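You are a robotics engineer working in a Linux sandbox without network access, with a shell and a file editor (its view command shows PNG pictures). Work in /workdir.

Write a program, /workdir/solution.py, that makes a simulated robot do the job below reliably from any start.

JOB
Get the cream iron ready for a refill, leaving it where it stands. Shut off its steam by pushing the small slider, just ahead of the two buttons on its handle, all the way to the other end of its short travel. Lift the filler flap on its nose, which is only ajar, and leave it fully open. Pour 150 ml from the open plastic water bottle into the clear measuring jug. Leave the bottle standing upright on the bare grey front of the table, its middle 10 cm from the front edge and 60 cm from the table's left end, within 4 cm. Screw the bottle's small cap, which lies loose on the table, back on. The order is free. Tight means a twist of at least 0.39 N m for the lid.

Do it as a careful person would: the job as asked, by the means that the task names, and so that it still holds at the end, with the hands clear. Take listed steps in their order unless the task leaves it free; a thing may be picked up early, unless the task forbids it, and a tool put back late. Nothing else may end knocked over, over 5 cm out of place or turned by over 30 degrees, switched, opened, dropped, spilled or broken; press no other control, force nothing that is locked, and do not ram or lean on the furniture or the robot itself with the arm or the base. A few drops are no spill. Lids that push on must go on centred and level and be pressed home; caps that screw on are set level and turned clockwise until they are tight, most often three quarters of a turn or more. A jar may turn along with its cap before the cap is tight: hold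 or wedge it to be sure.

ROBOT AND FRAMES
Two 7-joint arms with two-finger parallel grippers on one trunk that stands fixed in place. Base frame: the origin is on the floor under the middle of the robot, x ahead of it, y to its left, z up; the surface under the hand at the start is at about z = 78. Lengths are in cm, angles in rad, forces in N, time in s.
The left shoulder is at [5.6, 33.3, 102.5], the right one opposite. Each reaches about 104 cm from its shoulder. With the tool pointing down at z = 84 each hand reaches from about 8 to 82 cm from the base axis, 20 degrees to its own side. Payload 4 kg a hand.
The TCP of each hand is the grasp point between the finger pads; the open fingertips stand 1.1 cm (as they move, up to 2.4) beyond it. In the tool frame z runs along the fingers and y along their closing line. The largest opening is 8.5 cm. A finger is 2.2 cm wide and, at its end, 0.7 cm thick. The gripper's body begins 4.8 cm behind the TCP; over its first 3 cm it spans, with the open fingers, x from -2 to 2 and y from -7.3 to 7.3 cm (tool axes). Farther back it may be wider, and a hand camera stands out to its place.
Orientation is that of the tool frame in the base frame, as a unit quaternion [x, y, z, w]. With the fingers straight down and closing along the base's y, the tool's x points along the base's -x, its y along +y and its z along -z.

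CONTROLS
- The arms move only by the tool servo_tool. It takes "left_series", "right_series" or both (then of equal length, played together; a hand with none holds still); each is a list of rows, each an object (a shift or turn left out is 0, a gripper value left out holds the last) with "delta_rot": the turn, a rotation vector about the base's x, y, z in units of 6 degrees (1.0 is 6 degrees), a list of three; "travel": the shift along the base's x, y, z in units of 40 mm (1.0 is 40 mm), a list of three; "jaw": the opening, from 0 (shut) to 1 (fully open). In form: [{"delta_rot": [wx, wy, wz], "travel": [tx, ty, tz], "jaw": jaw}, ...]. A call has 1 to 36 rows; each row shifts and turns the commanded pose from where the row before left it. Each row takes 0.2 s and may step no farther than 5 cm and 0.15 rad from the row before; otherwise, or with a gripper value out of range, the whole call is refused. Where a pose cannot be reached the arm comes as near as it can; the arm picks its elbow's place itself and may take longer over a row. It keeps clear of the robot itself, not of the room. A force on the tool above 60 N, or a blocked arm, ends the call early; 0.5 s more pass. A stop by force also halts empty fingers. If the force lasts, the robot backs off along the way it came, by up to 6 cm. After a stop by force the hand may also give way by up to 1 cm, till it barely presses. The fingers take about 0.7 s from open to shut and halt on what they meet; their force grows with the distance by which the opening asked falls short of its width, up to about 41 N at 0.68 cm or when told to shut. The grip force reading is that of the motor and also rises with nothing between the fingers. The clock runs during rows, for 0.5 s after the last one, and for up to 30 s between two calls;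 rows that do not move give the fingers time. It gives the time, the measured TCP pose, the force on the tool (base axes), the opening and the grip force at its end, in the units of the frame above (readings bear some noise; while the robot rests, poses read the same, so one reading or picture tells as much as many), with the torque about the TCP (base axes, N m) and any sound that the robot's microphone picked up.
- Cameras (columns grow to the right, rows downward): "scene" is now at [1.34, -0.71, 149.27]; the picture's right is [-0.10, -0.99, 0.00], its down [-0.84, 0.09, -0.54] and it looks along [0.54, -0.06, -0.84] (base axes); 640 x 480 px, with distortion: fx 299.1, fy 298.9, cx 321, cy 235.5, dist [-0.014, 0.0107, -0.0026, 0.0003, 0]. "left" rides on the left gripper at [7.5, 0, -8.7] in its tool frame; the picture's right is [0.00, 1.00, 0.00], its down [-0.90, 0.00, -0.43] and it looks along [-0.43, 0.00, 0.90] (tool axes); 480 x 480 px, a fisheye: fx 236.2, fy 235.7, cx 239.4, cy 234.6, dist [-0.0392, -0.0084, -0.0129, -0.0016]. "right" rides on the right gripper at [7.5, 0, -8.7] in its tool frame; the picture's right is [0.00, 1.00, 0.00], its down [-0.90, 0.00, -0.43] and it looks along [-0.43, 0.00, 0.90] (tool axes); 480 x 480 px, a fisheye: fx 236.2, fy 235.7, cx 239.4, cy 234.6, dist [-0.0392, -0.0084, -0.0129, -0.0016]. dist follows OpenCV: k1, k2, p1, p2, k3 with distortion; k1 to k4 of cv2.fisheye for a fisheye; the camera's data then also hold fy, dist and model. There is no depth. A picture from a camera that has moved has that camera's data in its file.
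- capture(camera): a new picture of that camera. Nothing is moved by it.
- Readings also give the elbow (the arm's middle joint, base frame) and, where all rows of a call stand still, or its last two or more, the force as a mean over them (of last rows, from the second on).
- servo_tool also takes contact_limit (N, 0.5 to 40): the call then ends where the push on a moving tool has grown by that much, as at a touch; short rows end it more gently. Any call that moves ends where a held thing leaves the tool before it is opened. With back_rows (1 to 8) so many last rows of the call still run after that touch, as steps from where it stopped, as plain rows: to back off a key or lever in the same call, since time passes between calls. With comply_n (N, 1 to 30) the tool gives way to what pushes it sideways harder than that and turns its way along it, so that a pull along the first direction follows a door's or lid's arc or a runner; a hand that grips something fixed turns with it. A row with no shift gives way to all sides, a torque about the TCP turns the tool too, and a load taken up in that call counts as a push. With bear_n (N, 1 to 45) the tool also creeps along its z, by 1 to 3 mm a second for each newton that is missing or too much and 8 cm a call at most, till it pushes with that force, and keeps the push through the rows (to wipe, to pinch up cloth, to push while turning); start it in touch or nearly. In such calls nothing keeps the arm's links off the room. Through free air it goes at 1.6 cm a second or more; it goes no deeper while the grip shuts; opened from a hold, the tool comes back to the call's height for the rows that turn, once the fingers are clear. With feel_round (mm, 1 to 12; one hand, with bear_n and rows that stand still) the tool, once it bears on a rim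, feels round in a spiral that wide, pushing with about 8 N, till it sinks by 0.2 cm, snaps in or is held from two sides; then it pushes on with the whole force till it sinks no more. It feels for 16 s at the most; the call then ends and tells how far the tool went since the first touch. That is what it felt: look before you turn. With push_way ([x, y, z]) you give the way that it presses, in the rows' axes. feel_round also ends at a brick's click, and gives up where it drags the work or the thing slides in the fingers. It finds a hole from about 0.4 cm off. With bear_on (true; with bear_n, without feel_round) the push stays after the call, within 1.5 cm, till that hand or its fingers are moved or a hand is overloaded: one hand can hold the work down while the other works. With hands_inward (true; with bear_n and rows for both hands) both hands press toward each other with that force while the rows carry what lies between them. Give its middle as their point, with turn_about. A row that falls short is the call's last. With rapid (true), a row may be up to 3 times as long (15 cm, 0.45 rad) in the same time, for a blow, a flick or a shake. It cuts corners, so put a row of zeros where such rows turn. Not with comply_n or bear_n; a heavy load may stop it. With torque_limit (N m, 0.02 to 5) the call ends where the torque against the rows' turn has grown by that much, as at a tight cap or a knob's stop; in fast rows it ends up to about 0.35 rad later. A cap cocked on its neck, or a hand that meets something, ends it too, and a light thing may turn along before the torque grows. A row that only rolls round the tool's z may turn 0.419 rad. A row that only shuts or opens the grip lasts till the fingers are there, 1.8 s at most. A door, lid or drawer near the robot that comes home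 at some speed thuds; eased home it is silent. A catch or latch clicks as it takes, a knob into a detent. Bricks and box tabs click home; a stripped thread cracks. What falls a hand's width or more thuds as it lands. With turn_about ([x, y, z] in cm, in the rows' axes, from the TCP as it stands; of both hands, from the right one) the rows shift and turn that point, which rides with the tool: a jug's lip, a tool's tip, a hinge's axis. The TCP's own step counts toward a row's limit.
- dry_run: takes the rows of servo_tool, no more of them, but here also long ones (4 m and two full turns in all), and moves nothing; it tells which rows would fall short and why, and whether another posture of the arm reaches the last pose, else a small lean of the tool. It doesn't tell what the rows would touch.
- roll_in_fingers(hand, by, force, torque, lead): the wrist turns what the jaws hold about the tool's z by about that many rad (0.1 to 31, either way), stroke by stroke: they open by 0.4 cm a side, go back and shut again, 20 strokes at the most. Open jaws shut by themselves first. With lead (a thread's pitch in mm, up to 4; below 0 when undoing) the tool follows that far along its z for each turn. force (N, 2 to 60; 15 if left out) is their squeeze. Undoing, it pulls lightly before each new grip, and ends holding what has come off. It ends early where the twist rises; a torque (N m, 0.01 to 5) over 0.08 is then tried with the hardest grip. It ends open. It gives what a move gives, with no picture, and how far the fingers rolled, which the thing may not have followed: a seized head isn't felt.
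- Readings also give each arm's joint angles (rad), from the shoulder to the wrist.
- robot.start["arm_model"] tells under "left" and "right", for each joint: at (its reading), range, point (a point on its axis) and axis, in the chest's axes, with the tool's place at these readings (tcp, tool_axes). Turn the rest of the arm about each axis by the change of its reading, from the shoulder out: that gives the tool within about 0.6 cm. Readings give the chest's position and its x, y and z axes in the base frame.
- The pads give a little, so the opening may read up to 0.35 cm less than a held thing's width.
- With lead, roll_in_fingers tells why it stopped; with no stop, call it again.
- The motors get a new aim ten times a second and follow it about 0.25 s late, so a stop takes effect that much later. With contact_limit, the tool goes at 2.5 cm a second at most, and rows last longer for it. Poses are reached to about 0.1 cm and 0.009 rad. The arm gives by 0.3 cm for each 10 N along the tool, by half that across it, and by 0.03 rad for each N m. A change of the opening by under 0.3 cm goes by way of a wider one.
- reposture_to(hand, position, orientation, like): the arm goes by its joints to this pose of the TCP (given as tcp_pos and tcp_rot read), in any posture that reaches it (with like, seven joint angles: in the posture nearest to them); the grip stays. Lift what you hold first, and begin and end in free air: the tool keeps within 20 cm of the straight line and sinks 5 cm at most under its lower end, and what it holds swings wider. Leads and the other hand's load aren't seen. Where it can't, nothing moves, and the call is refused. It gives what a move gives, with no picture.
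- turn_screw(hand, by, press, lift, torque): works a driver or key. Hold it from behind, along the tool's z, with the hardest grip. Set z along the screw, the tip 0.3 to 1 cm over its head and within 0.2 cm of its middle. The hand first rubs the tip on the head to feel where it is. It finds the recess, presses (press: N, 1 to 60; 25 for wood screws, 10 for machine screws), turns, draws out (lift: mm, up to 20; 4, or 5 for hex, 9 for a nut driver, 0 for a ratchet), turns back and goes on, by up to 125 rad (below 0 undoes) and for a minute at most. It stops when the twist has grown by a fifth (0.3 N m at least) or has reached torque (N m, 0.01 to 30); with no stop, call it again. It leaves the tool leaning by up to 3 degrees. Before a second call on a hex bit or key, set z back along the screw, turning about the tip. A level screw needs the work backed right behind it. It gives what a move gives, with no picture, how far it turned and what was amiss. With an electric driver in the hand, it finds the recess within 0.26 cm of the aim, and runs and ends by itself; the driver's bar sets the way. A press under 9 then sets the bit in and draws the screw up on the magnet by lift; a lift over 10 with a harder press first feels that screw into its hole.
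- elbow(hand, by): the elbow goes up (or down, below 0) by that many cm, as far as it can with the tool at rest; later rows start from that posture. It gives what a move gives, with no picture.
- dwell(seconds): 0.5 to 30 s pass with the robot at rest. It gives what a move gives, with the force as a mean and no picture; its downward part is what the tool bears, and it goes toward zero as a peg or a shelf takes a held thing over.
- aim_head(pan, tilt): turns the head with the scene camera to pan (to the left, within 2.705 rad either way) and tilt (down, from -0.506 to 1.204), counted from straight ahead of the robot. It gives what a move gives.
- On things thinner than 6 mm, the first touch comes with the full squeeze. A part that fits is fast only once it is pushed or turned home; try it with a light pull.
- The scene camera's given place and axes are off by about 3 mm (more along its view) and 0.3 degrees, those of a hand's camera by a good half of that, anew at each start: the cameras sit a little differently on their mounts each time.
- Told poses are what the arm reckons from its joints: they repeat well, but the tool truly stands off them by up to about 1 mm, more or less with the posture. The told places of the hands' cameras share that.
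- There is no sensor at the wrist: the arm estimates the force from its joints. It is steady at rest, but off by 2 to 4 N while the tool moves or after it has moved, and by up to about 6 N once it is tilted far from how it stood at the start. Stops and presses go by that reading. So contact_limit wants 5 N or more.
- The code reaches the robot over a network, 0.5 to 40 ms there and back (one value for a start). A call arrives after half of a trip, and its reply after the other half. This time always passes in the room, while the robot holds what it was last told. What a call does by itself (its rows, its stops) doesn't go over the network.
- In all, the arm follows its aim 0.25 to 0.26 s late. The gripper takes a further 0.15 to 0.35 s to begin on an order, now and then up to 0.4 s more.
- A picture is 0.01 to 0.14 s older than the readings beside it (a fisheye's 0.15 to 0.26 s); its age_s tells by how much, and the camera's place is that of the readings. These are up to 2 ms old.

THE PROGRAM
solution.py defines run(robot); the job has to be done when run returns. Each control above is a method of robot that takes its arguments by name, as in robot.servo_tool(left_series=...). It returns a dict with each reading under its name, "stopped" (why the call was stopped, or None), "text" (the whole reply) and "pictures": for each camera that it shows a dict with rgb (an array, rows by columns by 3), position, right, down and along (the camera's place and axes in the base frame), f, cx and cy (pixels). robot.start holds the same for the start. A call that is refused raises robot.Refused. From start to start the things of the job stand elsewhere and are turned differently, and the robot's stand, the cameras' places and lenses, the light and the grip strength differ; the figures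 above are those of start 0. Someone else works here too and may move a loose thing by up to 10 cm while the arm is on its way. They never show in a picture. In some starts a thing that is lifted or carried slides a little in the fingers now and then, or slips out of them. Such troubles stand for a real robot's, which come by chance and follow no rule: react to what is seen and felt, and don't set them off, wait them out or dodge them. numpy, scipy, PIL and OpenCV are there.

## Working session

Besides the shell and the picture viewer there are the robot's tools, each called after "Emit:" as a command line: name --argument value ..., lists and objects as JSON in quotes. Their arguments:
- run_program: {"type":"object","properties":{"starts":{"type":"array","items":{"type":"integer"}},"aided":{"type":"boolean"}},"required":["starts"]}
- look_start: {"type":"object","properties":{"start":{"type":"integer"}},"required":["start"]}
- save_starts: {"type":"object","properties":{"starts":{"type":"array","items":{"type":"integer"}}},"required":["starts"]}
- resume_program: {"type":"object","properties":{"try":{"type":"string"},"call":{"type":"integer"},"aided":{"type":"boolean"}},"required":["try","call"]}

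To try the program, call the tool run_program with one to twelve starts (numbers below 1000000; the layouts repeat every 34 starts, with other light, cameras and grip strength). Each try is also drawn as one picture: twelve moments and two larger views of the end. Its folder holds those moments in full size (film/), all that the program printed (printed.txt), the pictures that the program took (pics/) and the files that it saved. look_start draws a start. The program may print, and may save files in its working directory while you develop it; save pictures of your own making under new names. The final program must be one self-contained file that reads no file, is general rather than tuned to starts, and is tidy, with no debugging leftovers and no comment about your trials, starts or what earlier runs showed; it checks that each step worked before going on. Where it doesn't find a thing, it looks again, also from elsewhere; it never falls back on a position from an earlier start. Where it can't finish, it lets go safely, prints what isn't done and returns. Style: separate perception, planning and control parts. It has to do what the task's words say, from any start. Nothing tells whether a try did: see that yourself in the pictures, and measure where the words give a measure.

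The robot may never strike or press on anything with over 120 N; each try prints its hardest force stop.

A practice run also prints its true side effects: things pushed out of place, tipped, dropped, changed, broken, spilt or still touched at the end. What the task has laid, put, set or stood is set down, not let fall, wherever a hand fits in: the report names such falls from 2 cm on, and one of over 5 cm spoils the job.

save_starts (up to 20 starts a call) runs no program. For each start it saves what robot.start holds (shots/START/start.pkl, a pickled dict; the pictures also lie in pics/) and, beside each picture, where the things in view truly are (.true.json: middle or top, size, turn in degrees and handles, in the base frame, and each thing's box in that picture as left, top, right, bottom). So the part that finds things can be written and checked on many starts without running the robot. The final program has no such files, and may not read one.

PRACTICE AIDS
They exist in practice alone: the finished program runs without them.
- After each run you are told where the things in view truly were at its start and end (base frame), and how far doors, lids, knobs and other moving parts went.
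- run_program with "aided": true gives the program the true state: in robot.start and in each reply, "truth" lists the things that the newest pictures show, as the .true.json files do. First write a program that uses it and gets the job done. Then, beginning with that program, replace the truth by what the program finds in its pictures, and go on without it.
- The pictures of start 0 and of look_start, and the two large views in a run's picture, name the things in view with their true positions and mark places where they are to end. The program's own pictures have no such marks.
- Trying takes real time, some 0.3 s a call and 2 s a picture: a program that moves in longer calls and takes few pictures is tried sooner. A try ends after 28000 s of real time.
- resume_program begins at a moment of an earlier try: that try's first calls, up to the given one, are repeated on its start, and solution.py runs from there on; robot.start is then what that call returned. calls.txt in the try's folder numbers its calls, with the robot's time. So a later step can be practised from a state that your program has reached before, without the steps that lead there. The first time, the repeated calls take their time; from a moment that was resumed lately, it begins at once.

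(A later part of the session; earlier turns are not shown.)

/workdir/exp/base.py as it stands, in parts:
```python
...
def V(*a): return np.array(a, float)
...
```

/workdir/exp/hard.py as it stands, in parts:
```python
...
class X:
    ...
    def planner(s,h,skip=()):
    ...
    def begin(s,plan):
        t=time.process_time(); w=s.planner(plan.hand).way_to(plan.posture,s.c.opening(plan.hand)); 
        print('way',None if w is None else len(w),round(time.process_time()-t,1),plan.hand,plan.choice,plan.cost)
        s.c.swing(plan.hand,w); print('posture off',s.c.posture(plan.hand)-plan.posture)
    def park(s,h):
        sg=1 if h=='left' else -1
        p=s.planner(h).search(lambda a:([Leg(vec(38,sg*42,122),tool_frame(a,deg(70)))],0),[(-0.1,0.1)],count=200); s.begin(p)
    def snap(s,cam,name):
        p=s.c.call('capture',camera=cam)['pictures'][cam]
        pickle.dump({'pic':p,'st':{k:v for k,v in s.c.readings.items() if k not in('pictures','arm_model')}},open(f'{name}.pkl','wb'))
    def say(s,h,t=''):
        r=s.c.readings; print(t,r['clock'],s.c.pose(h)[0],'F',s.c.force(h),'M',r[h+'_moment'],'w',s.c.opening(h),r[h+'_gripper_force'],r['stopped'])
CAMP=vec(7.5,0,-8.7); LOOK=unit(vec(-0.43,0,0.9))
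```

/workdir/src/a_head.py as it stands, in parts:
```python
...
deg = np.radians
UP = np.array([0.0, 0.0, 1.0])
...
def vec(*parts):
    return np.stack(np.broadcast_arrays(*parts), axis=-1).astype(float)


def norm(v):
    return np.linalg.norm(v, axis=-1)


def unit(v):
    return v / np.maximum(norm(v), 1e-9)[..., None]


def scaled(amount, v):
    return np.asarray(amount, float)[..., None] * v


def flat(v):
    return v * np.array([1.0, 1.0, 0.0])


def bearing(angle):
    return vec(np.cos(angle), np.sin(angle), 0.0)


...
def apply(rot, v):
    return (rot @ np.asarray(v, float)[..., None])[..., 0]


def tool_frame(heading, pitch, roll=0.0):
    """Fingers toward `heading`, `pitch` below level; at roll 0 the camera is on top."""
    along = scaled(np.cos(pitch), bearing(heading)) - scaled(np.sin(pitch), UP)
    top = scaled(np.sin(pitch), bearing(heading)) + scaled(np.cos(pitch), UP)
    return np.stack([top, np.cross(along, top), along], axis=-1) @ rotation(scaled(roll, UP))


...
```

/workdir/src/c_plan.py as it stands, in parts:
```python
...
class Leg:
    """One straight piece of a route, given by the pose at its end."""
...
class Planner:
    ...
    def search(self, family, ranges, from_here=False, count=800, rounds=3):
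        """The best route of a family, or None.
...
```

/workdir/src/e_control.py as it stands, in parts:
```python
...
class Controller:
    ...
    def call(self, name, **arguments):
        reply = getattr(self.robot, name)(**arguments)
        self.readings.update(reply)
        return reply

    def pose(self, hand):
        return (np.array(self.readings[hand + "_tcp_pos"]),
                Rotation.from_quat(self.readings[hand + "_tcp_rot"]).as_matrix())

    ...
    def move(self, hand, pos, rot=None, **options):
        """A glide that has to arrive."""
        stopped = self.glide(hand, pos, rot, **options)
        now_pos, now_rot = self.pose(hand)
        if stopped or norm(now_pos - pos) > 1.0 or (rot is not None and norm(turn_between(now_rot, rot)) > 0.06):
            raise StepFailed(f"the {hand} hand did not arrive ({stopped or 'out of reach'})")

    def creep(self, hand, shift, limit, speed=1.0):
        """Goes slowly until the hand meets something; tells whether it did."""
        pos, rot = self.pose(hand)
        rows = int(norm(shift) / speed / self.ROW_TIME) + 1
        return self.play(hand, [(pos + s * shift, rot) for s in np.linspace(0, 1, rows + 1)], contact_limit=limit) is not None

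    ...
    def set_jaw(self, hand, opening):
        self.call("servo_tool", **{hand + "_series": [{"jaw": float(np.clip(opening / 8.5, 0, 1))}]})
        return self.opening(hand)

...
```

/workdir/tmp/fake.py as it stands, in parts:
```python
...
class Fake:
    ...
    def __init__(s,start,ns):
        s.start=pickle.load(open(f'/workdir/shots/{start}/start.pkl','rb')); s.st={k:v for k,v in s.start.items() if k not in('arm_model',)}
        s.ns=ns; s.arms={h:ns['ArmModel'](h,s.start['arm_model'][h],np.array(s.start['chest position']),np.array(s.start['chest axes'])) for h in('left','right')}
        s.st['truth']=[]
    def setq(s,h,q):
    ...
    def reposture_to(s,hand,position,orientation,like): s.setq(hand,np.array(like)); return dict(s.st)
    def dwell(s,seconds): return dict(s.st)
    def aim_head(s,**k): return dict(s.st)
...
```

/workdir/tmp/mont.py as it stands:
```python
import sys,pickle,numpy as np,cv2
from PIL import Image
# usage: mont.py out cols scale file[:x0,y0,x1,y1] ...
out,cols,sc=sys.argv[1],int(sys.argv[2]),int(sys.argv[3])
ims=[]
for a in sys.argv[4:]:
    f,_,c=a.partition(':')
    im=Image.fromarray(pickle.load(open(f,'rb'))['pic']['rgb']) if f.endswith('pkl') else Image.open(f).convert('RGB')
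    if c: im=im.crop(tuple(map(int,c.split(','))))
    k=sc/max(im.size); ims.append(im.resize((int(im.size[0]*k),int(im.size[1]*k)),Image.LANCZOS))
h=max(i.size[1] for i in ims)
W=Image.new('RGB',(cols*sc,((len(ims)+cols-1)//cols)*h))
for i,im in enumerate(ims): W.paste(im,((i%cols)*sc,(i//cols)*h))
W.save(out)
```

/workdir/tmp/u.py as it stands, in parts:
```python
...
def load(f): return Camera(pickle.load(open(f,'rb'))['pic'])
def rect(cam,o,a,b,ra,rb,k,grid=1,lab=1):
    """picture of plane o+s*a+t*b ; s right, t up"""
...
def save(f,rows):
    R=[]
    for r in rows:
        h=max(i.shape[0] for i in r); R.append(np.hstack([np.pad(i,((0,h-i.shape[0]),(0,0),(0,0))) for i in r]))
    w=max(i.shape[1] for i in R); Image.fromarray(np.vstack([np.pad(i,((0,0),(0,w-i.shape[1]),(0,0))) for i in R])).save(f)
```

Emit:
run_program --starts '[0]' --aided true

```text
start 0: the program ran to its end; ended at 116 s after 63 calls; force stops 0; side effects: none; picture: runs/007_start0/film.png
truly, at the start (base frame, cm): iron's filler flap middle [79.1, 3.9, 88.7], turned to 20.0 degrees (shut 0.0, open 100.0); water bottle middle [48.9, 26.8, 88.6], turned -151.0 degrees; measuring jug middle [35.6, -22.8, 85.2], turned -120.0 degrees; bare front of the table top [37.0, -6.0, 78.0], turned -90.0 degrees; lid middle [34.0, 22.0, 78.6], turned -90.0 degrees; iron's spray button middle [72.6, -0.3, 91.7], slid to -0.0 (shut 0.0, open 0.3); iron's steam burst button middle [71.8, 1.5, 91.7], slid to -0.0 (shut 0.0, open 0.3); iron's heat dial middle [67.7, -1.5, 85.3], turned to 0.0 degrees (shut 0.0, open 270.0); steam iron middle [70.0, -0.5, 85.1], turned 26.0 degrees
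truly, at the end (base frame, cm): iron's filler flap middle [79.1, 3.9, 88.7], turned to 20.0 degrees (shut 0.0, open 100.0); water bottle middle [32.1, -0.1, 88.6], turned 175.0 degrees; measuring jug middle [35.6, -22.8, 85.2], turned -120.0 degrees; bare front of the table top [37.0, -6.0, 78.0], turned -90.0 degrees; lid middle [34.0, 22.0, 78.6], turned -90.0 degrees; iron's cord middle [77.7, -41.4, 81.2]; iron's heat dial middle [67.7, -1.5, 85.3], turned to 0.0 degrees (shut 0.0, open 270.0); steam iron middle [70.0, -0.5, 85.1], turned 26.0 degrees; iron's steam burst button middle [71.8, 1.5, 91.7], slid to -0.0 (shut 0.0, open 0.3); iron's spray button middle [72.6, -0.3, 91.7], slid to -0.0 (shut 0.0, open 0.3); dress's near shoulder ruffle middle [66.1, 32.9, 78.7], its own corners [[58.4, 36.0, 78.4], [62.8, 31.4, 78.2], [71.8, 28.2, 78.2], [67.9, 35.5, 78.4]], 100% lying open; dress's turned-over shoulder flap middle [59.0, 40.7, 78.5], its own corners [[56.6, 42.9, 78.5], [57.6, 38.0, 78.4], [61.3, 38.2, 78.2], [59.8, 43.9, 78.2]], 100% lying open
truly, parts that move: iron's filler flap turns from 0 (shut) to 100 (open) degrees: 20 at the start, 20 to 20 on the way, 20 at the end; iron's spray button slides from 0 (shut) to 3 (open) mm: -0 at the start, -0 to -0 on the way, -0 at the end; iron's steam burst button slides from 0 (shut) to 3 (open) mm: -0 at the start, -0 to -0 on the way, -0 at the end; iron's heat dial turns from 0 (shut) to 270 (open) degrees: 0 at the start, 0 to 0 on the way, 0 at the end; iron's steam slider slides from 0 (shut) to 8 (open) mm: 8 at the start, 8 to 8 on the way, 8 at the end
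.68 -8.51 95.2 ] F [-1.4 -1.8 -2.9] M [0.02, -0.24, 0.39] w 6.0 40.4 None
th 80 79.2 [38.65 -8.38 95.66] F [-0.2  0.4 -3.2] M [-0.08, -0.13, 0.25] w 6.0 39.5 None
th 82 85.4 [38.73 -8.37 96.04] F [-0.4  0.2 -2.1] M [-0.19, -0.11, 0.24] w 6.0 40.4 None
th 83 91.2 [38.68 -8.43 96.23] F [-1.2  0.4 -1.9] M [-0.01, -0.33, 0.31] w 6.0 40.0 None
th 84 97.1 [38.74 -8.41 96.42] F [-2.1 -0.1 -1.6] M [-0.14, -0.33, 0.29] w 6.0 39.7 None
[{'name': "iron's steam slider", 'centre': [75.1, 2.0, 91.5], 'moves': 'slides', 'axis': [-0.82, -0.39, 0.43], 'now': 0.8, 'shut_open': [0.0, 0.8]}, {'name': 'water bottle', 'centre': [38.8, -8.9, 96.5], 'size': [6.4, 6.4, 21.3], 'yaw': 173.0, 'tilt': 84, 'foot_top_z': [91.2, 101.8]}, {'name': 'measuring jug', 'centre': [35.6, -22.8, 85.2], 'size': [17.3, 12.0, 14.5], 'yaw': -120.0, 'tilt': 0, 'foot_top_z': [78.0, 92.5], 'handles': [[31.6, -29.8, 86.0]]}, {'name': 'bare front of the table', 'top': [37.0, -6.0, 78.0], 'size': [124.0, 27.0], 'yaw': -90.0}, {'name': "iron's heat dial", 'centre': [67.7, -1.5, 85.3], 'handles': [[67.7, -1.5, 86.0]], 'moves': 'turns', 'axis': [0.0, 0.0, 1.0], 'pivot': [67.7, -1.5, 85.2], 'now': 0.0, 'shut_open': [0.0, 270.0]}, {'name': 'steam iron', 'centre': [70.0, -0.5, 85.1], 'size': [29.4, 12.8, 13.8], 'yaw': 26.0, 'tilt': 0, 'foot_top_z': [78.1, 92.0], 'handles': [[65.9, -2.4, 90.5]]}, {'name': "iron's steam burst button", 'centre': [71.8, 1.5, 91.7], 'moves': 'slides', 'axis': [0.0, 0.0, -1.0], 'now': -0.0, 'shut_open': [0.0, 0.3]}, {'name': "iron's spray button", 'centre': [72.6, -0.3, 91.7], 'moves': 'slides', 'axis': [0.0, 0.0, -1.0], 'now': -0.0, 'shut_open': [0.0, 0.3]}, {'name': 'lid', 'centre': [34.0, 22.0, 78.6], 'size': [3.2, 3.2, 1.3], 'yaw': -90.0, 'tilt': 0, 'foot_top_z': [78.0, 79.3]}, {'name': "iron's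 cord", 'centre': [77.7, -41.4, 81.2], 'corners': [[111.2, -62.0, 92.2], [58.9, -6.2, 92.3], [53.2, -46.8, 78.4], [108.7, -62.0, 82.1]], 'top_z': 94.0}, {'name': 'teal print dress', 'centre': [77.5, 13.6, 78.2], 'corners': [[104.1, -28.4, 78.0], [84.5, 47.5, 78.0], [56.1, 50.6, 78.0], [54.5, -28.6, 78.0]], 'top_z': 79.4, 'own_corners': [[55.2, 49.4, 78.0], [54.5, -28.6, 78.0], [104.1, -28.4, 78.0], [84.5, 47.5, 78.0]], 'lies_open': 1.0}]
taken
True
down 110.6 [31.95 -0.04 88.11] F [ 2.2 -2.2 -0.3] M [-0.09, -0.27, -0.01] w 6.0 40.1 stopped in row 16 (left hand): the force on the tool changed by as much as was asked; the commanded pose now lies on the row's line, as far along as the tool got
```

```bash
cd /workdir; cut -c1-700 runs/$(ls runs | tail -1)/printed.txt | head -8
```

```text
way 1 0.4 right [0.1] 1.1167914627211042
posture off [ 0.03  0.    0.03 -0.    0.    0.   -0.  ]
plan 1.880714854
way 3 0.4 left [-1.09 -1.37 -0.36 -1.7 ] 53.479797265651825
posture off [-0.  0.  0.  0. -0. -0.  0.]
grip 26.6 [48.91 26.75 88.1 ] F [ 0.1 -1.6  6.6] M [0.25, 0.16, 0.47] w 6.0 40.0 None
lift 28.3 [48.9  26.79 90.42] F [ 1.1 -1.3 -3.6] M [-0.22, -0.1, 0.35] w 6.0 40.2 None
way 1 0.4 right [ 2.12  0.31 25.06] 2.909323037496712
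```

```bash
cd /workdir; D=runs/007_start0; ls -la --time-style=full-iso $D | awk '{print $7,$9}' | sort | sed -n '1p;$p;10p;20p'; C=150,130,330,310; python3 tmp/mont.py tmp/a.png 4 380 $D/w00.pkl $D/w75a.pkl $D/w80a.pkl $D/w84b.pkl $D/w00.pkl:$C $D/w72b.pkl:$C $D/w75b.pkl:$C $D/w78b.pkl:$C $D/w80b.pkl:$C $D/w82b.pkl:$C $D/w84b.pkl:$C $D/w99.pkl:$C
```

```text
 
09:57:53.763942169 w00.pkl
10:00:11.956257622 w78a.pkl
10:08:31.062544133 .
```

View /workdir/tmp/a.png

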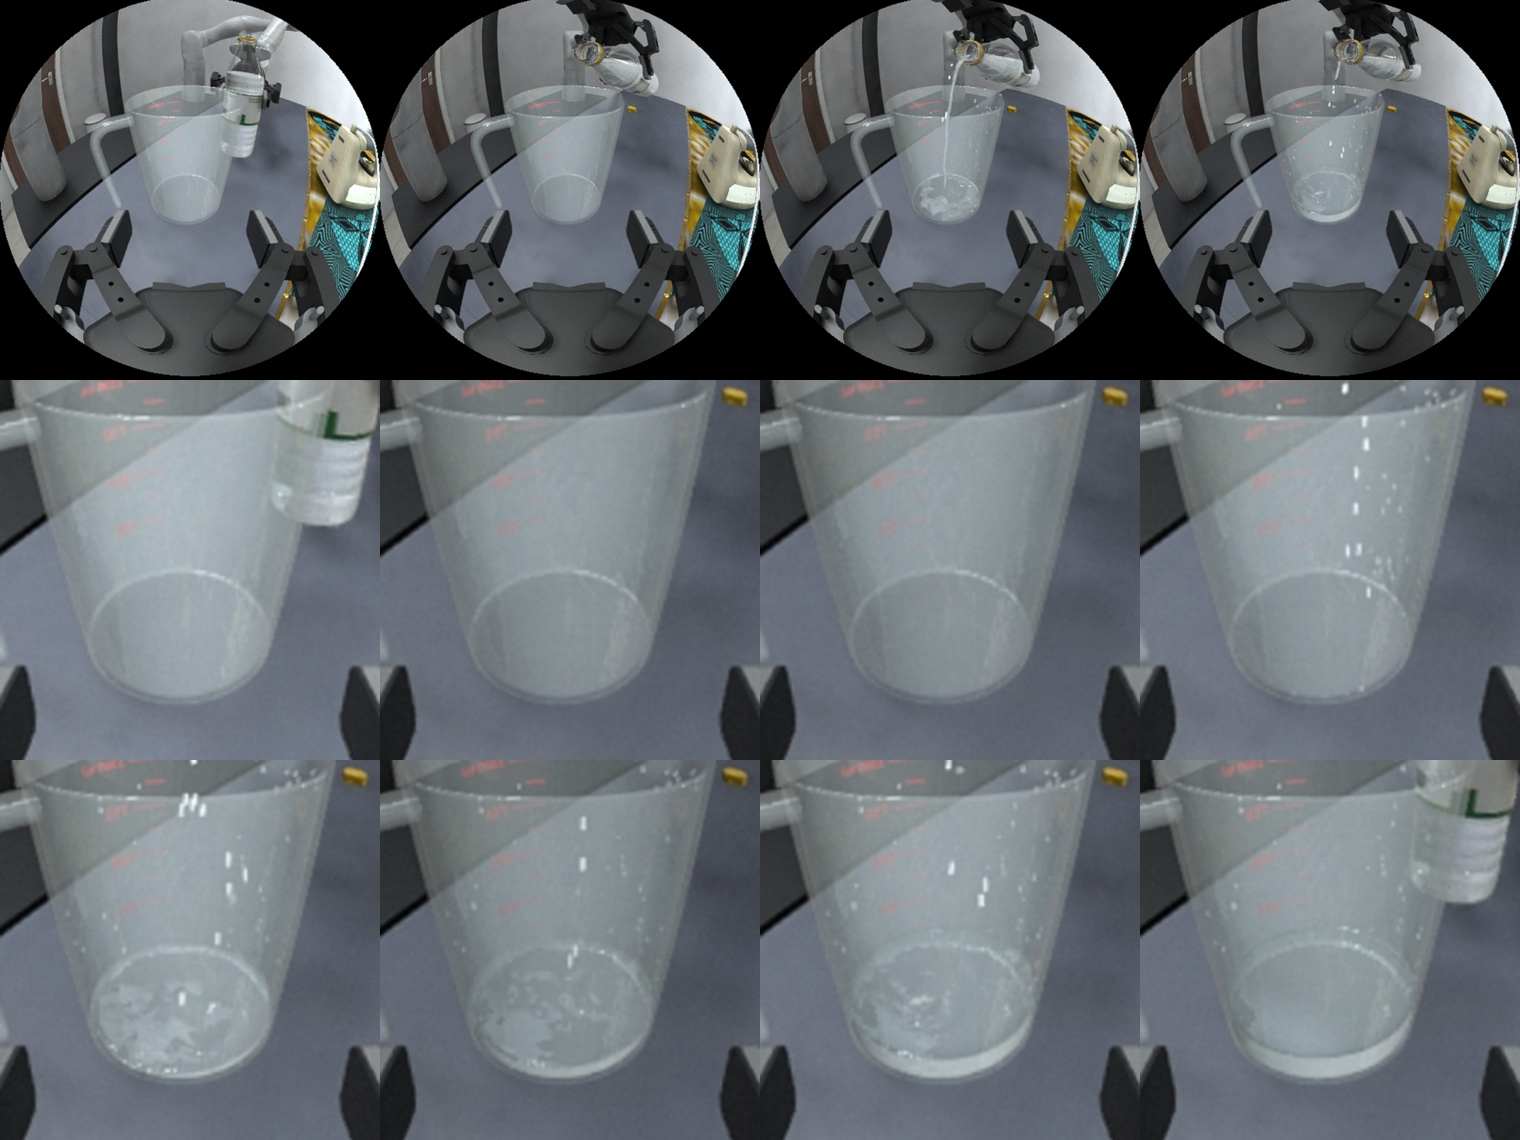

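```bash
cd /workdir; D=runs/007_start0; ls -l --time-style=+%T $D | awk '{print $6,$7}' | sort | tr '\n' ' '; cat > tmp/r2.py <<'E'
exec(open('tmp/u.py').read())
D='runs/007_start0/'
jy=np.radians(-120); J=V(35.6,-22.8,78)-2*V(np.cos(jy),np.sin(jy),0)
out=[]
for f,B in((D+'w00.pkl',J),(D+'w99.pkl',J)):
    c=load(f); d=unit((B-c.pos)*[1,1,0]); print(c.pos,np.linalg.norm((B-c.pos)[:2]))
    out.append(rect(c,B,np.cross(d,V(0,0,1)),V(0,0,1),(-12,8),(-5,17),25))
c=load('runs/005_start1/k0.pkl'); jy=np.radians(-145); a=V(np.cos(jy),np.sin(jy),0); print(c.pos)
o2=[rect(c,V(34.2,-30.1,z),a,np.cross(V(0,0,1),a),(-10,10),(-8,8),25) for z in(78.3,92.5)]
o2.append(cv2.resize(load(D+'l82.pkl').rgb,(400,400)));out.append(cv2.resize(load(D+'l99.pkl').rgb,(520,520)))
save('tmp/a.png',[out,o2])
E
python3 tmp/r2.py
```

```text
  00:00:00 calls.txt 00:00:00 film.png 09:56:27 solution.py 09:57:02 g0.pkl 09:57:10 g1.pkl 09:57:14 g2.pkl 09:57:33 g3.pkl 09:57:53 w00.pkl 09:57:54 s00.pkl 09:58:28 w68a.pkl 09:58:46 w68b.pkl 09:59:06 w72a.pkl 09:59:19 w72b.pkl 09:59:36 w75a.pkl 09:59:52 w75b.pkl 09:59:54 l75.pkl 09:59:55 s75.pkl 10:00:11 w78a.pkl 10:00:58 w78b.pkl 10:01:19 w80a.pkl 10:02:16 w80b.pkl 10:02:45 w82a.pkl 10:03:48 w82b.pkl 10:03:50 l82.pkl 10:03:52 s82.pkl 10:04:13 w83a.pkl 10:05:19 w83b.pkl 10:05:41 w84a.pkl 10:06:57 w84b.pkl 10:07:37 w99.pkl 10:07:39 l99.pkl 10:07:57 printed.txt 10:08:08 l100.pkl 10:08:08 pics 10:08:31 film [ 46.13 -36.65  97.25] 18.26530063726458
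[ 46.13 -36.67  97.27] 18.282365530804835
[ 39.45 -24.21 110.01]
```

View /workdir/tmp/a.png

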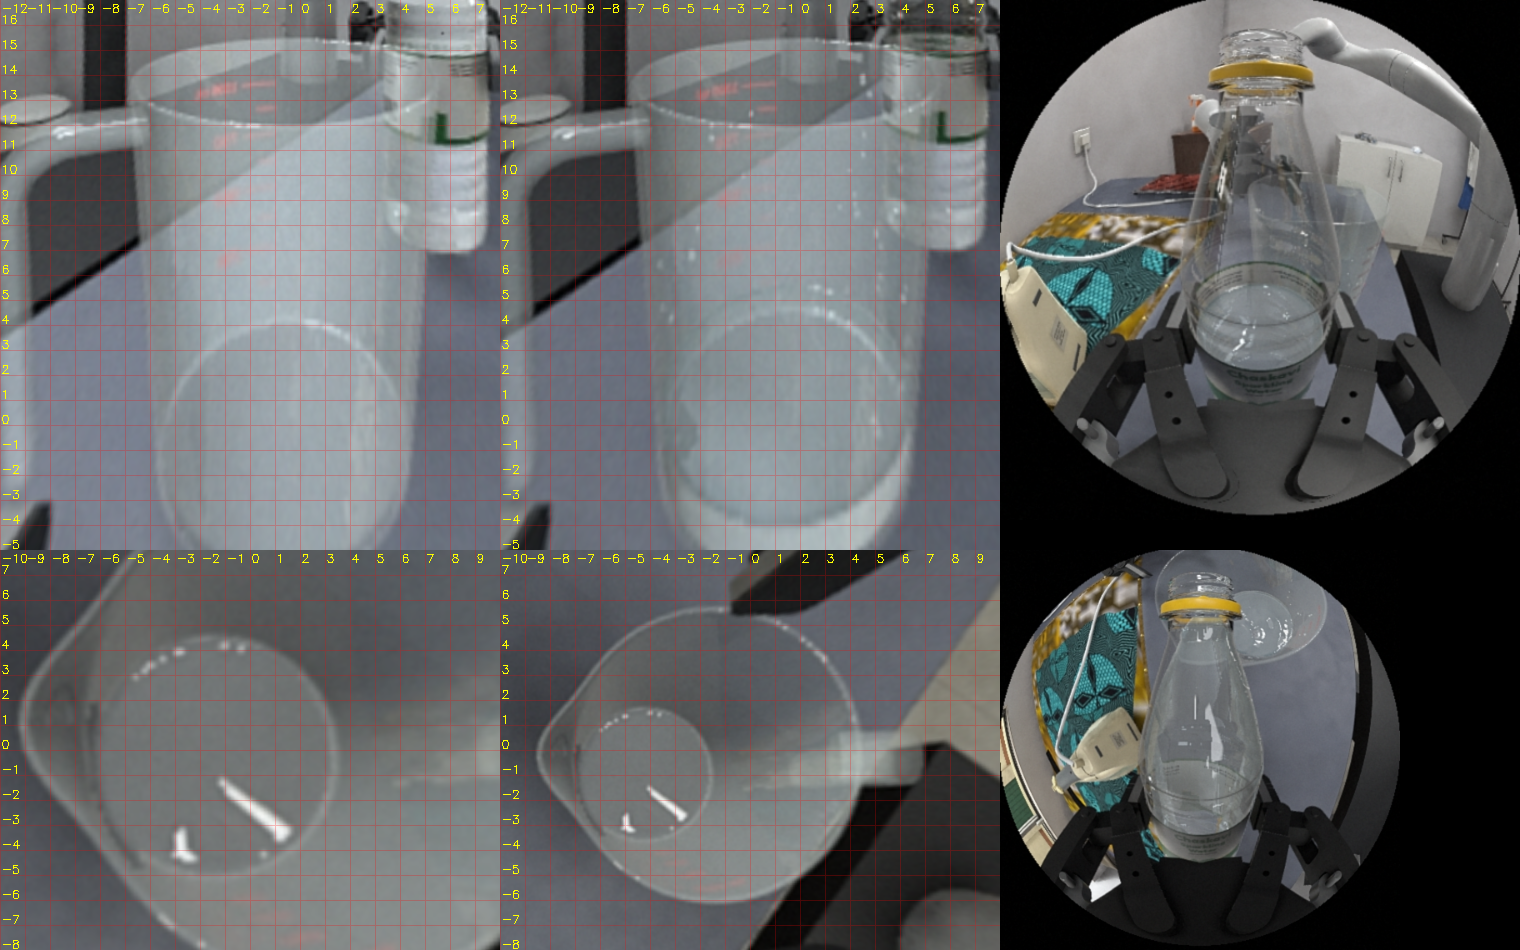

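```bash
cd /workdir; cat >> exp/hard.py <<'E'
def truth(c,name):
    for t in c.readings.get('truth',[]):
        if t['name']==name: return t
def from_truth(robot):
    T={t['name']:t for t in robot.start['truth']}
    top=np.array(T['bare front of the table']['top']); jy=deg(T['measuring jug']['yaw'])
    fz=lambda n: flat(np.array(T[n]['centre']))+78*UP
    off=top-vec(37,-6,78)
    return X(robot,fz('water bottle'),fz('measuring jug')-1.5*bearing(jy),jy,vec(34,22,78)+off,vec(75.1,2.02,91.5)+off,22+off[0],60+off[1])
E
cat > exp/e5.py <<'E'
def run(robot):
    t0=time.time()
    x=from_truth(robot); c=x.c; S=x.slider; a=bearing(x.iyaw); lat=np.cross(UP,a)
    x.park('right'); x.park('left'); c.call('aim_head',pan=0,tilt=0.95); x.snap('scene','s0'); x.snap('left','pl'); x.snap('right','pr')
    def tr(tag): print(tag,[(truth(c,"iron's "+n) or {}).get('now') for n in('steam slider','filler flap','spray button','steam burst button')],(truth(c,"iron's filler flap") or {}).get('pivot'))
    # slider
    t=a*np.cos(deg(25))-UP*np.sin(deg(25)); n=np.cross(t,lat); h='right'
    def view(R,d): return S+a*1.5-apply(R,scaled(d,LOOK)+CAMP)
    def fam(pt):
        R=tool_frame(x.iyaw,pt); e=apply(R,vec(-1.1,0,2.4))
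        R1=tool_frame(x.iyaw-0.5,pt); R2=tool_frame(x.iyaw+0.5,pt)
        return [Leg(view(R,27),R),Leg(view(R,19),R,('iron',)),Leg(view(R1,19),R1,('iron',)),Leg(view(R2,19),R2,('iron',)),Leg(view(R,19),R,('iron',)),Leg(S-1.2*t+0.3*n-e,R,('iron',),0),Leg(S+0.6*t+0.3*n-e,R,('iron',),0)],100*(pt-deg(50))**2
    p=x.planner(h).search(fam,[(deg(40),deg(60))],count=300); x.begin(p); L=p.legs
    for i in range(4):
        if i: c.move(h,L[i].pos,L[i].rot)
        x.snap(h,f'i{i}')
    c.move(h,L[4].pos,L[4].rot); c.set_jaw(h,0); x.snap(h,'i4')
    c.move(h,L[5].pos+2*UP,speed=6); c.move(h,L[5].pos,speed=2); x.say(h,'pre'); x.snap(h,'i5'); tr('pre')
    for k in range(6):
        c.creep(h,0.3*t,12,1.0); x.say(h,f'push {k}'); x.snap('scene','tmp'); tr('')
    c.move(h,c.pose(h)[0]-0.5*t+3*UP,speed=4); c.set_jaw(h,8.5); c.move(h,L[4].pos,L[4].rot); x.snap(h,'i6'); tr('after'); c.move(h,L[0].pos,L[0].rot)
    print('real',time.time()-t0)
    # flap
    h='left'; H=S+2.0*a-1.4*UP
    def at(r,al): return H+r*(a*np.cos(deg(al))+UP*np.sin(deg(al)))
    way=[(8.4,-44),(6.16,-42),(5.2,-28),(4.6,-10),(4.5,10),(4.5,30),(4.5,40),(4.5,44),(4.5,47),(4.5,50),(4.5,53)]
    def fam(pt,dh):
        R=tool_frame(x.iyaw-np.pi/2+dh,pt,deg(25)); e=apply(R,vec(1.1,0.7,1.4))
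        return [Leg(at(*way[0])-e+10*lat+2*UP,R,(),0)]+[Leg(at(*w)-e,R,('iron',),0) for w in way],100*(pt-deg(10))**2+100*dh**2
    p=x.planner(h).search(fam,[(deg(5),deg(20)),(-0.2,0.2)],count=300); x.begin(p); L=p.legs
    x.snap(h,'f0'); c.set_jaw(h,0)
    for i,l in enumerate(L[1:]):
        c.move(h,l.pos,l.rot,speed=6 if i==0 else 3); x.say(h,f'flap {way[i]}')
        x.snap('right' if i!=1 else 'left',f'f{i+1}'); tr('')
    c.move(h,c.pose(h)[0]+1.5*a-1.5*UP,speed=3); c.move(h,c.pose(h)[0]+10*lat,speed=8); c.set_jaw(h,8.5); x.snap(h,'f20'); x.snap('right','f21'); x.snap('scene','f22'); tr('end')
    x.park('left'); print('real',time.time()-t0)
    # cap
    h='right'; C=x.cap; B=x.bottle
    def fam(hd,hd2):
        R=tool_frame(hd,np.pi/2); R2=tool_frame(hd2,np.pi/2)
        return [Leg(C+10*UP,R),Leg(C+2.45*UP,R,('cap','table'),3.2),Leg(C+27*UP,R,('cap','table'),3.2),Leg(B+27*UP,R2,('cap','bottle'),3.2),Leg(B+23*UP,R2,('bottle',),3.2)],0
    p=x.planner(h).search(fam,[(-np.pi,np.pi)]*2,count=300); x.begin(p); L=p.legs
    x.snap(h,'c0'); c.set_jaw(h,5); c.move(h,L[1].pos+1.0*UP,speed=6); x.snap(h,'c1')
    print(c.creep(h,-2*UP,6)); x.say(h,'touch')
    c.move(h,L[1].pos,speed=2); c.set_jaw(h,0); x.say(h,'grip cap'); x.snap(h,'c2')
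    c.move(h,L[2].pos); c.move(h,L[3].pos,L[3].rot); x.snap(h,'c3'); print(truth(c,'lid'))
    P=deg(8)
    def fam(hd):
        R=tool_frame(hd,P); return [Leg(B+10*UP-11*R[...,2],R),Leg(B+10*UP,R,('bottle',))],0
    p=x.planner('left').search(fam,[(-np.pi,1)],count=300); x.begin(p); M=p.legs; x.snap('left','h0')
    c.move('left',M[1].pos,speed=6); x.snap('left','h1'); c.set_jaw('left',0); x.say('left','hold'); x.snap('left','h2'); x.snap(h,'c4'); print(truth(c,'water bottle'))
    c.move(h,B+24.5*UP,speed=3); x.snap('left','h3'); x.snap(h,'c5'); print(truth(c,'lid'))
    print(c.creep(h,-3*UP,6)); x.say(h,'on neck'); x.snap('left','h4'); print(truth(c,'lid'))
    for k in range(3):
        r=c.call('roll_in_fingers',hand=h,by=6.0,force=20,torque=0.55,lead=2.7)
        print([l for l in r['text'].split('\n') if not l.startswith(('left_','right_','chest','head'))]); x.say(h,'roll'); x.snap('left',f'h5{k}'); print(truth(c,'lid'),truth(c,'water bottle'))
        if 'twist' in r['text'] or r['stopped']: break
    c.move(h,c.pose(h)[0]+6*UP); x.snap('left','h6'); x.snap(h,'c6'); c.set_jaw('left',8.5); c.move('left',M[0].pos); x.snap('left','h7'); print('real',time.time()-t0)
E
cat src/a_head.py src/c_plan.py src/e_control.py exp/hard.py exp/e5.py > solution.py
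python3 - <<'E'
s=open('/workdir/tmp/fake.py').read()
s=s.replace("s.st['truth']=[]","import json; s.start['truth']=json.load(open(f'/workdir/shots/{start}/pics/000_scene.true.json'))['things']; s.st['truth']=[]")
s=s.replace("    def dwell(","    def roll_in_fingers(s,**k): return dict(s.st)\n    def dwell(")
open('/workdir/tmp/fake.py','w').write(s)
E
for s in 1 2; do python3 tmp/fake.py $s 2>&1 | grep -E "^way|Error|line"; done
```

```text
way 1 0.4 right [0.1] 1.117541043330651
way 1 0.3 left [-0.09] 1.1560658945909599
way 1 0.3 right [0.94] 3.8607038870285817
way 3 0.3 left [ 0.21 -0.01] 10.022095134124934
way 1 0.4 left [-0.1] 1.3219217838535706
  File "/workdir/tmp/fake.py", line 32, in <module>
  File "solution.py", line 484, in run
  File "solution.py", line 422, in begin
AttributeError: 'NoneType' object has no attribute 'hand'
way 1 0.3 right [0.1] 1.1173040105121925
way 1 0.3 left [-0.1] 1.2210586236513181
way 1 0.4 right [0.94] 3.855360945879986
way 3 0.3 left [ 0.21 -0.02] 10.005719232802559
way 1 0.3 left [-0.1] 1.3089241453482965
way 1 0.4 right [1.33 1.24] 27.207498086845764
way 1 0.3 left [-2.09] 1.3428757358412142
```

```bash
cd /workdir; python3 - <<'E'
s=open('exp/e5.py').read()
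s=s.replace("Leg(C+27*UP,R,('cap','table'),3.2),Leg(B+27*UP","Leg(C+10*UP,R,('cap','table'),3.2),Leg(B+8*unit(C-B)+27*UP,R2,('cap',),3.2),Leg(B+27*UP")
s=s.replace("c.move(h,L[3].pos,L[3].rot); x.snap(h,'c3')","c.move(h,L[3].pos,L[3].rot); c.move(h,L[4].pos); x.snap(h,'c3')")
open('exp/e5.py','w').write(s)
E
cat src/a_head.py src/c_plan.py src/e_control.py exp/hard.py exp/e5.py > solution.py
for s in 1 4; do python3 tmp/fake.py $s 2>&1 | grep -E "^way|Error|line"; done
```

```text
way 1 0.4 right [0.1] 1.117541043330651
way 1 0.3 left [-0.09] 1.1560658945909599
way 1 0.3 right [0.94] 3.8607038870285817
way 3 0.4 left [ 0.21 -0.01] 10.022095134124934
way 1 0.3 left [-0.1] 1.3219217838535706
way 1 0.3 right [0.94 0.71] 9.417004976777108
way 1 0.3 left [-2.31] 1.3784723744257146
way 1 0.4 right [0.1] 1.1180487034735092
way 1 0.3 left [-0.08] 1.1742734152997036
way 1 0.3 right [0.94] 3.787399681112934
way 3 0.3 left [0.2  0.01] 10.139046527835614
way 1 0.4 left [-0.1] 1.3813639881158
way 1 0.3 right [0.98 0.7 ] 1.028227280383782
way 3 0.3 left [-1.2] 2.015389399107922
```

Emit:
run_program --starts '[1,4]' --aided true

```text
start 1: the program ran to its end; ended at 180 s after 111 calls; force stops 0; side effects: none; picture: runs/008_start1/film.png
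truly, at the start (base frame, cm): iron's steam slider middle [75.1, 7.0, 91.5], slid to 0.8 (shut 0.0, open 0.8); iron's filler flap middle [79.1, 8.9, 88.7], turned to 20.0 degrees (shut 0.0, open 100.0); water bottle middle [27.4, -2.0, 88.6], turned -129.0 degrees; measuring jug middle [34.2, -30.1, 85.2], turned -145.0 degrees; bare front of the table top [37.0, -1.0, 78.0], turned -90.0 degrees; lid middle [34.0, 27.0, 78.6], turned -90.0 degrees; iron's spray button middle [72.6, 4.7, 91.7], slid to -0.0 (shut 0.0, open 0.3); iron's heat dial middle [67.7, 3.5, 85.3], turned to 0.0 degrees (shut 0.0, open 270.0); iron's steam burst button middle [71.8, 6.5, 91.7], slid to -0.0 (shut 0.0, open 0.3); steam iron middle [70.0, 4.5, 85.1], turned 26.0 degrees
truly, at the end (base frame, cm): iron's steam slider middle [75.5, 7.1, 91.2], slid to -0.0 (shut 0.0, open 0.8); iron's filler flap middle [78.2, 8.4, 92.2], turned to 100.0 degrees (shut 0.0, open 100.0); water bottle middle [27.4, -2.0, 88.6], turned -129.0 degrees; measuring jug middle [34.2, -30.1, 85.2], turned -145.0 degrees; bare front of the table top [37.0, -1.0, 78.0], turned -90.0 degrees; lid middle [27.4, -2.0, 99.0], turned -138.0 degrees; iron's heat dial middle [67.5, 3.3, 85.4], turned to 0.0 degrees (shut 0.0, open 270.0); steam iron middle [69.8, 4.4, 85.1], turned 25.0 degrees; iron's steam burst button middle [71.5, 6.4, 91.8], slid to -0.0 (shut 0.0, open 0.3); iron's spray button middle [72.4, 4.5, 91.8], slid to -0.0 (shut 0.0, open 0.3); teal print dress middle [77.5, 18.6, 78.2], its own corners [[55.2, 54.4, 78.0], [54.5, -23.6, 78.0], [104.1, -23.4, 78.0], [84.5, 52.5, 78.0]], 100% lying open
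truly, parts that move: iron's steam slider slides from 0 (shut) to 8 (open) mm: 8 at the start, -0 to 8 on the way, -0 at the end; iron's filler flap turns from 0 (shut) to 100 (open) degrees: 20 at the start, 19.8 to 100 on the way, 100 at the end; iron's spray button slides from 0 (shut) to 3 (open) mm: -0 at the start, -0 to -0 on the way, -0 at the end; iron's heat dial turns from 0 (shut) to 270 (open) degrees: 0 at the start, 0 to 0 on the way, 0 at the end; iron's steam burst button slides from 0 (shut) to 3 (open) mm: -0 at the start, -0 to -0 on the way, -0 at the end
0.0, -0.0, -0.0] [76.7, 7.7, 90.1]
way 1 0.5 left [-0.1] 1.3036591165654785
posture off [ 0.03  0.    0.02  0.    0.01 -0.   -0.01]
real 210.0249080657959
way 1 0.4 right [0.65 0.43] 9.533003245927528
posture off [-0.01  0.   -0.02 -0.01  0.02  0.01 -0.01]
True
touch 102.4 [33.99 27.   80.12] F [ 1.7 -0.8  1.8] M [0.09, 0.27, 0.01] w 5.02 0.3 stopped in row 10 (right hand): the force on the tool changed by as much as was asked; the commanded pose now lies on the row's line, as far along as the tool got
grip cap 104.6 [33.95 27.01 80.42] F [ 0.   0.3 -0.5] M [0.03, 0.15, -0.04] w 3.14 31.5 None
{'name': 'lid', 'centre': [27.4, -2.0, 103.2], 'size': [3.2, 3.2, 1.3], 'yaw': -103.0, 'tilt': 0, 'foot_top_z': [102.5, 103.8]}
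way 1 0.4 left [-2.34] 1.3757461339251764
posture off [-0.    0.01 -0.01  0.    0.01 -0.   -0.  ]
hold 123.9 [27.47 -1.94 88.08] F [0.8 4.2 1.4] M [0.19, -0.04, 0.47] w 6.04 31.6 None
{'name': 'water bottle', 'centre': [27.3, -2.0, 88.7], 'size': [6.4, 6.4, 21.3], 'yaw': -129.0, 'tilt': 0, 'foot_top_z': [78.0, 99.3]}
{'name': 'lid', 'centre': [27.5, -2.0, 100.8], 'size': [3.2, 3.2, 1.3], 'yaw': -103.0, 'tilt': 0, 'foot_top_z': [100.1, 101.4]}
True
on neck 128.1 [ 27.43  -1.99 101.71] F [1.5 1.  2.2] M [-0.14, 0.09, -0.04] w 3.14 31.7 stopped in row 7 (right hand): the force on the tool changed by as much as was asked; the commanded pose now lies on the row's line, as far along as the tool got
{'name': 'lid', 'centre': [27.4, -1.9, 100.0], 'size': [3.2, 3.2, 1.3], 'yaw': -103.0, 'tilt': 0, 'foot_top_z': [99.3, 100.6]}
['clock: 161.1', 'fingers rolled: 6.004', 'strokes: 4']
roll 161.1 [ 27.43  -2.02 101.42] F [ 0.7 -0.7 -0.5] M [0.22, 0.0, -0.16] w 4.72 0.0 None
{'name': 'lid', 'centre': [27.3, -2.0, 99.1], 'size': [3.2, 3.2, 1.3], 'yaw': -87.0, 'tilt': 0, 'foot_top_z': [98.4, 99.7]} {'name': 'water bottle', 'centre': [27.3, -2.0, 88.7], 'size': [6.4, 6.4, 21.3], 'yaw': -129.0, 'tilt': 0, 'foot_top_z': [78.0, 99.3]}
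['clock: 175.6', 'fingers rolled: 0.716', 'strokes: 2', 'stopped: the twist at the wrist rose to the torque asked for']
roll 175.6 [ 27.46  -1.91 101.4 ] F [1.  0.7 0.3] M [-0.1, 0.2, -0.09] w 4.75 0.0 the twist at the wrist rose to the torque asked for
{'name': 'lid', 'centre': [27.3, -2.0, 99.0], 'size': [3.2, 3.2, 1.3], 'yaw': -138.0, 'tilt': 0, 'foot_top_z': [98.4, 99.7]} {'name': 'water bottle', 'centre': [27.3, -2.0, 88.7], 'size': [6.4, 6.4, 21.3], 'yaw': -129.0, 'tilt': 0, 'foot_top_z': [78.0, 99.3]}
real 435.3348078727722

start 4: the program ran to its end; ended at 159 s after 110 calls; force stops 0; side effects: water bottle/cap is still touched; picture: runs/008_start4/film.png
truly, at the start (base frame, cm): iron's filler flap middle [84.1, 3.9, 88.7], turned to 20.0 degrees (shut 0.0, open 100.0); water bottle middle [50.4, 2.0, 88.6], turned 81.0 degrees; measuring jug middle [37.3, -18.5, 85.2], turned 147.0 degrees; bare front of the table top [42.0, -6.0, 78.0], turned -90.0 degrees; iron's heat dial middle [72.7, -1.5, 85.3], turned to 0.0 degrees (shut 0.0, open 270.0); iron's steam burst button middle [76.8, 1.5, 91.7], slid to -0.0 (shut 0.0, open 0.3); iron's spray button middle [77.6, -0.3, 91.7], slid to -0.0 (shut 0.0, open 0.3); steam iron middle [75.0, -0.5, 85.1], turned 26.0 degrees; lid middle [39.0, 22.0, 78.6], turned -90.0 degrees
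truly, at the end (base frame, cm): iron's steam slider middle [80.6, 2.2, 91.2], slid to -0.0 (shut 0.0, open 0.8); iron's filler flap middle [83.3, 3.5, 92.2], turned to 100.0 degrees (shut 0.0, open 100.0); water bottle middle [50.5, 1.9, 88.6], turned 82.0 degrees; measuring jug middle [37.3, -18.5, 85.2], turned 147.0 degrees; bare front of the table top [42.0, -6.0, 78.0], turned -90.0 degrees; lid middle [43.1, 16.1, 92.4], turned 5.0 degrees; iron's heat dial middle [72.6, -1.6, 85.3], turned to 0.0 degrees (shut 0.0, open 270.0); steam iron middle [74.8, -0.6, 85.1], turned 25.0 degrees; iron's steam burst button middle [76.6, 1.5, 91.7], slid to -0.0 (shut 0.0, open 0.3); iron's spray button middle [77.4, -0.4, 91.7], slid to -0.0 (shut 0.0, open 0.3); dress's near shoulder ruffle middle [71.1, 32.9, 78.7], its own corners [[63.4, 36.0, 78.4], [67.8, 31.4, 78.2], [76.8, 28.2, 78.2], [72.9, 35.5, 78.4]], 100% lying open; dress's turned-over shoulder flap middle [64.0, 40.7, 78.5], its own corners [[61.6, 42.9, 78.5], [62.6, 38.0, 78.4], [66.3, 38.2, 78.2], [64.8, 43.9, 78.2]], 100% lying open; teal print dress middle [82.5, 13.6, 78.2], its own corners [[60.2, 49.4, 78.0], [59.5, -28.6, 78.0], [109.1, -28.4, 78.0], [89.5, 47.5, 78.0]], 100% lying open; dress's far shoulder ruffle middle [86.1, 20.2, 78.8], its own corners [[81.8, 34.1, 78.4], [79.6, 21.4, 78.2], [97.4, 7.6, 78.5], [84.4, 33.7, 78.7]], 100% lying open; dress's striped collar flap middle [74.4, 41.5, 78.8], its own corners [[73.2, 45.6, 78.5], [73.1, 37.8, 78.5], [75.4, 37.8, 78.8], [75.3, 45.1, 78.5]], 100% lying open
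truly, parts that move: iron's filler flap turns from 0 (shut) to 100 (open) degrees: 20 at the start, 19.8 to 100 on the way, 100 at the end; iron's heat dial turns from 0 (shut) to 270 (open) degrees: 0 at the start, 0 to 0 on the way, 0 at the end; iron's steam burst button slides from 0 (shut) to 3 (open) mm: -0 at the start, -0 to -0 on the way, -0 at the end; iron's spray button slides from 0 (shut) to 3 (open) mm: -0 at the start, -0 to -0 on the way, -0 at the end; iron's steam slider slides from 0 (shut) to 8 (open) mm: 8 at the start, -0 to 8 on the way, -0 at the end
-0.0] [81.9, 2.9, 90.1]
flap (4.5, 47) 76.6 [84.93  6.03 92.98] F [ 2.8  2.8 -2.5] M [-0.38, -0.11, -0.64] w 0.0 28.1 None
 [-0.0, 100.0, -0.0, -0.0] [81.9, 2.9, 90.1]
flap (4.5, 50) 77.5 [84.9   6.   93.06] F [ 4.9  3.5 -3.3] M [-0.54, -0.01, -0.68] w 0.0 27.8 None
 [-0.0, 100.0, -0.0, -0.0] [81.9, 2.8, 90.1]
flap (4.5, 53) 78.5 [84.71  5.9  93.18] F [ 4.4  3.4 -5.6] M [-0.5, -0.33, -0.63] w 0.0 28.0 None
 [-0.0, 100.0, -0.0, -0.0] [81.7, 2.7, 90.2]
end [-0.0, 100.0, -0.0, -0.0] [81.7, 2.7, 90.1]
way 1 0.4 left [-0.1] 1.3295024483489177
posture off [ 0.03  0.    0.02  0.    0.   -0.   -0.  ]
real 182.2610685825348
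way 1 0.4 right [1.1  0.88] 1.027120426676964
posture off [ 0.01 -0.01  0.04  0.01 -0.03 -0.01  0.01]
True
touch 101.7 [38.96 21.96 80.13] F [ 0.2 -0.2  1.7] M [-0.08, -0.09, 0.05] w 5.0 0.2 stopped in row 10 (right hand): the force on the tool changed by as much as was asked; the commanded pose now lies on the row's line, as far along as the tool got
grip cap 104.2 [39.02 22.09 80.48] F [0.4 0.8 1.3] M [-0.03, -0.06, 0.02] w 3.08 39.1 None
{'name': 'lid', 'centre': [50.3, 2.0, 103.2], 'size': [3.2, 3.2, 1.3], 'yaw': -103.0, 'tilt': 0, 'foot_top_z': [102.6, 103.9]}
way 3 0.4 left [-1.2] 2.073899865846082
posture off [-0.    0.01 -0.    0.   -0.    0.    0.  ]
hold 125.9 [50.46  2.   88.  ] F [ 1.5  3.1 -2.3] M [-0.53, 0.08, -0.44] w 6.0 38.6 None
{'name': 'water bottle', 'centre': [50.5, 1.9, 88.6], 'size': [6.4, 6.4, 21.3], 'yaw': 82.0, 'tilt': 0, 'foot_top_z': [78.0, 99.3]}
{'name': 'lid', 'centre': [50.3, 2.1, 100.6], 'size': [3.2, 3.2, 1.3], 'yaw': -103.0, 'tilt': 0, 'foot_top_z': [100.0, 101.3]}
True
on neck 130.2 [ 50.38   2.07 101.78] F [0.3 0.5 2.2] M [-0.01, 0.06, 0.21] w 3.08 38.5 stopped in row 7 (right hand): the force on the tool changed by as much as was asked; the commanded pose now lies on the row's line, as far along as the tool got
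{'name': 'lid', 'centre': [50.3, 2.1, 100.0], 'size': [3.2, 3.2, 1.3], 'yaw': -103.0, 'tilt': 0, 'foot_top_z': [99.3, 100.6]}
['clock: 154.2', 'fingers rolled: 3.142', 'strokes: 2', 'stopped: the grip shut on nothing']
roll 154.2 [ 50.43   2.04 103.16] F [0.1 0.4 1.1] M [0.07, 0.18, -0.08] w 0.0 29.7 the grip shut on nothing
{'name': 'lid', 'centre': [49.8, 2.6, 99.2], 'size': [3.2, 3.2, 1.3], 'yaw': 68.0, 'tilt': 51, 'foot_top_z': [97.1, 101.2]} {'name': 'water bottle', 'centre': [50.5, 1.9, 88.6], 'size': [6.4, 6.4, 21.3], 'yaw': 82.0, 'tilt': 0, 'foot_top_z': [78.0, 99.3]}
real 338.26441955566406
```

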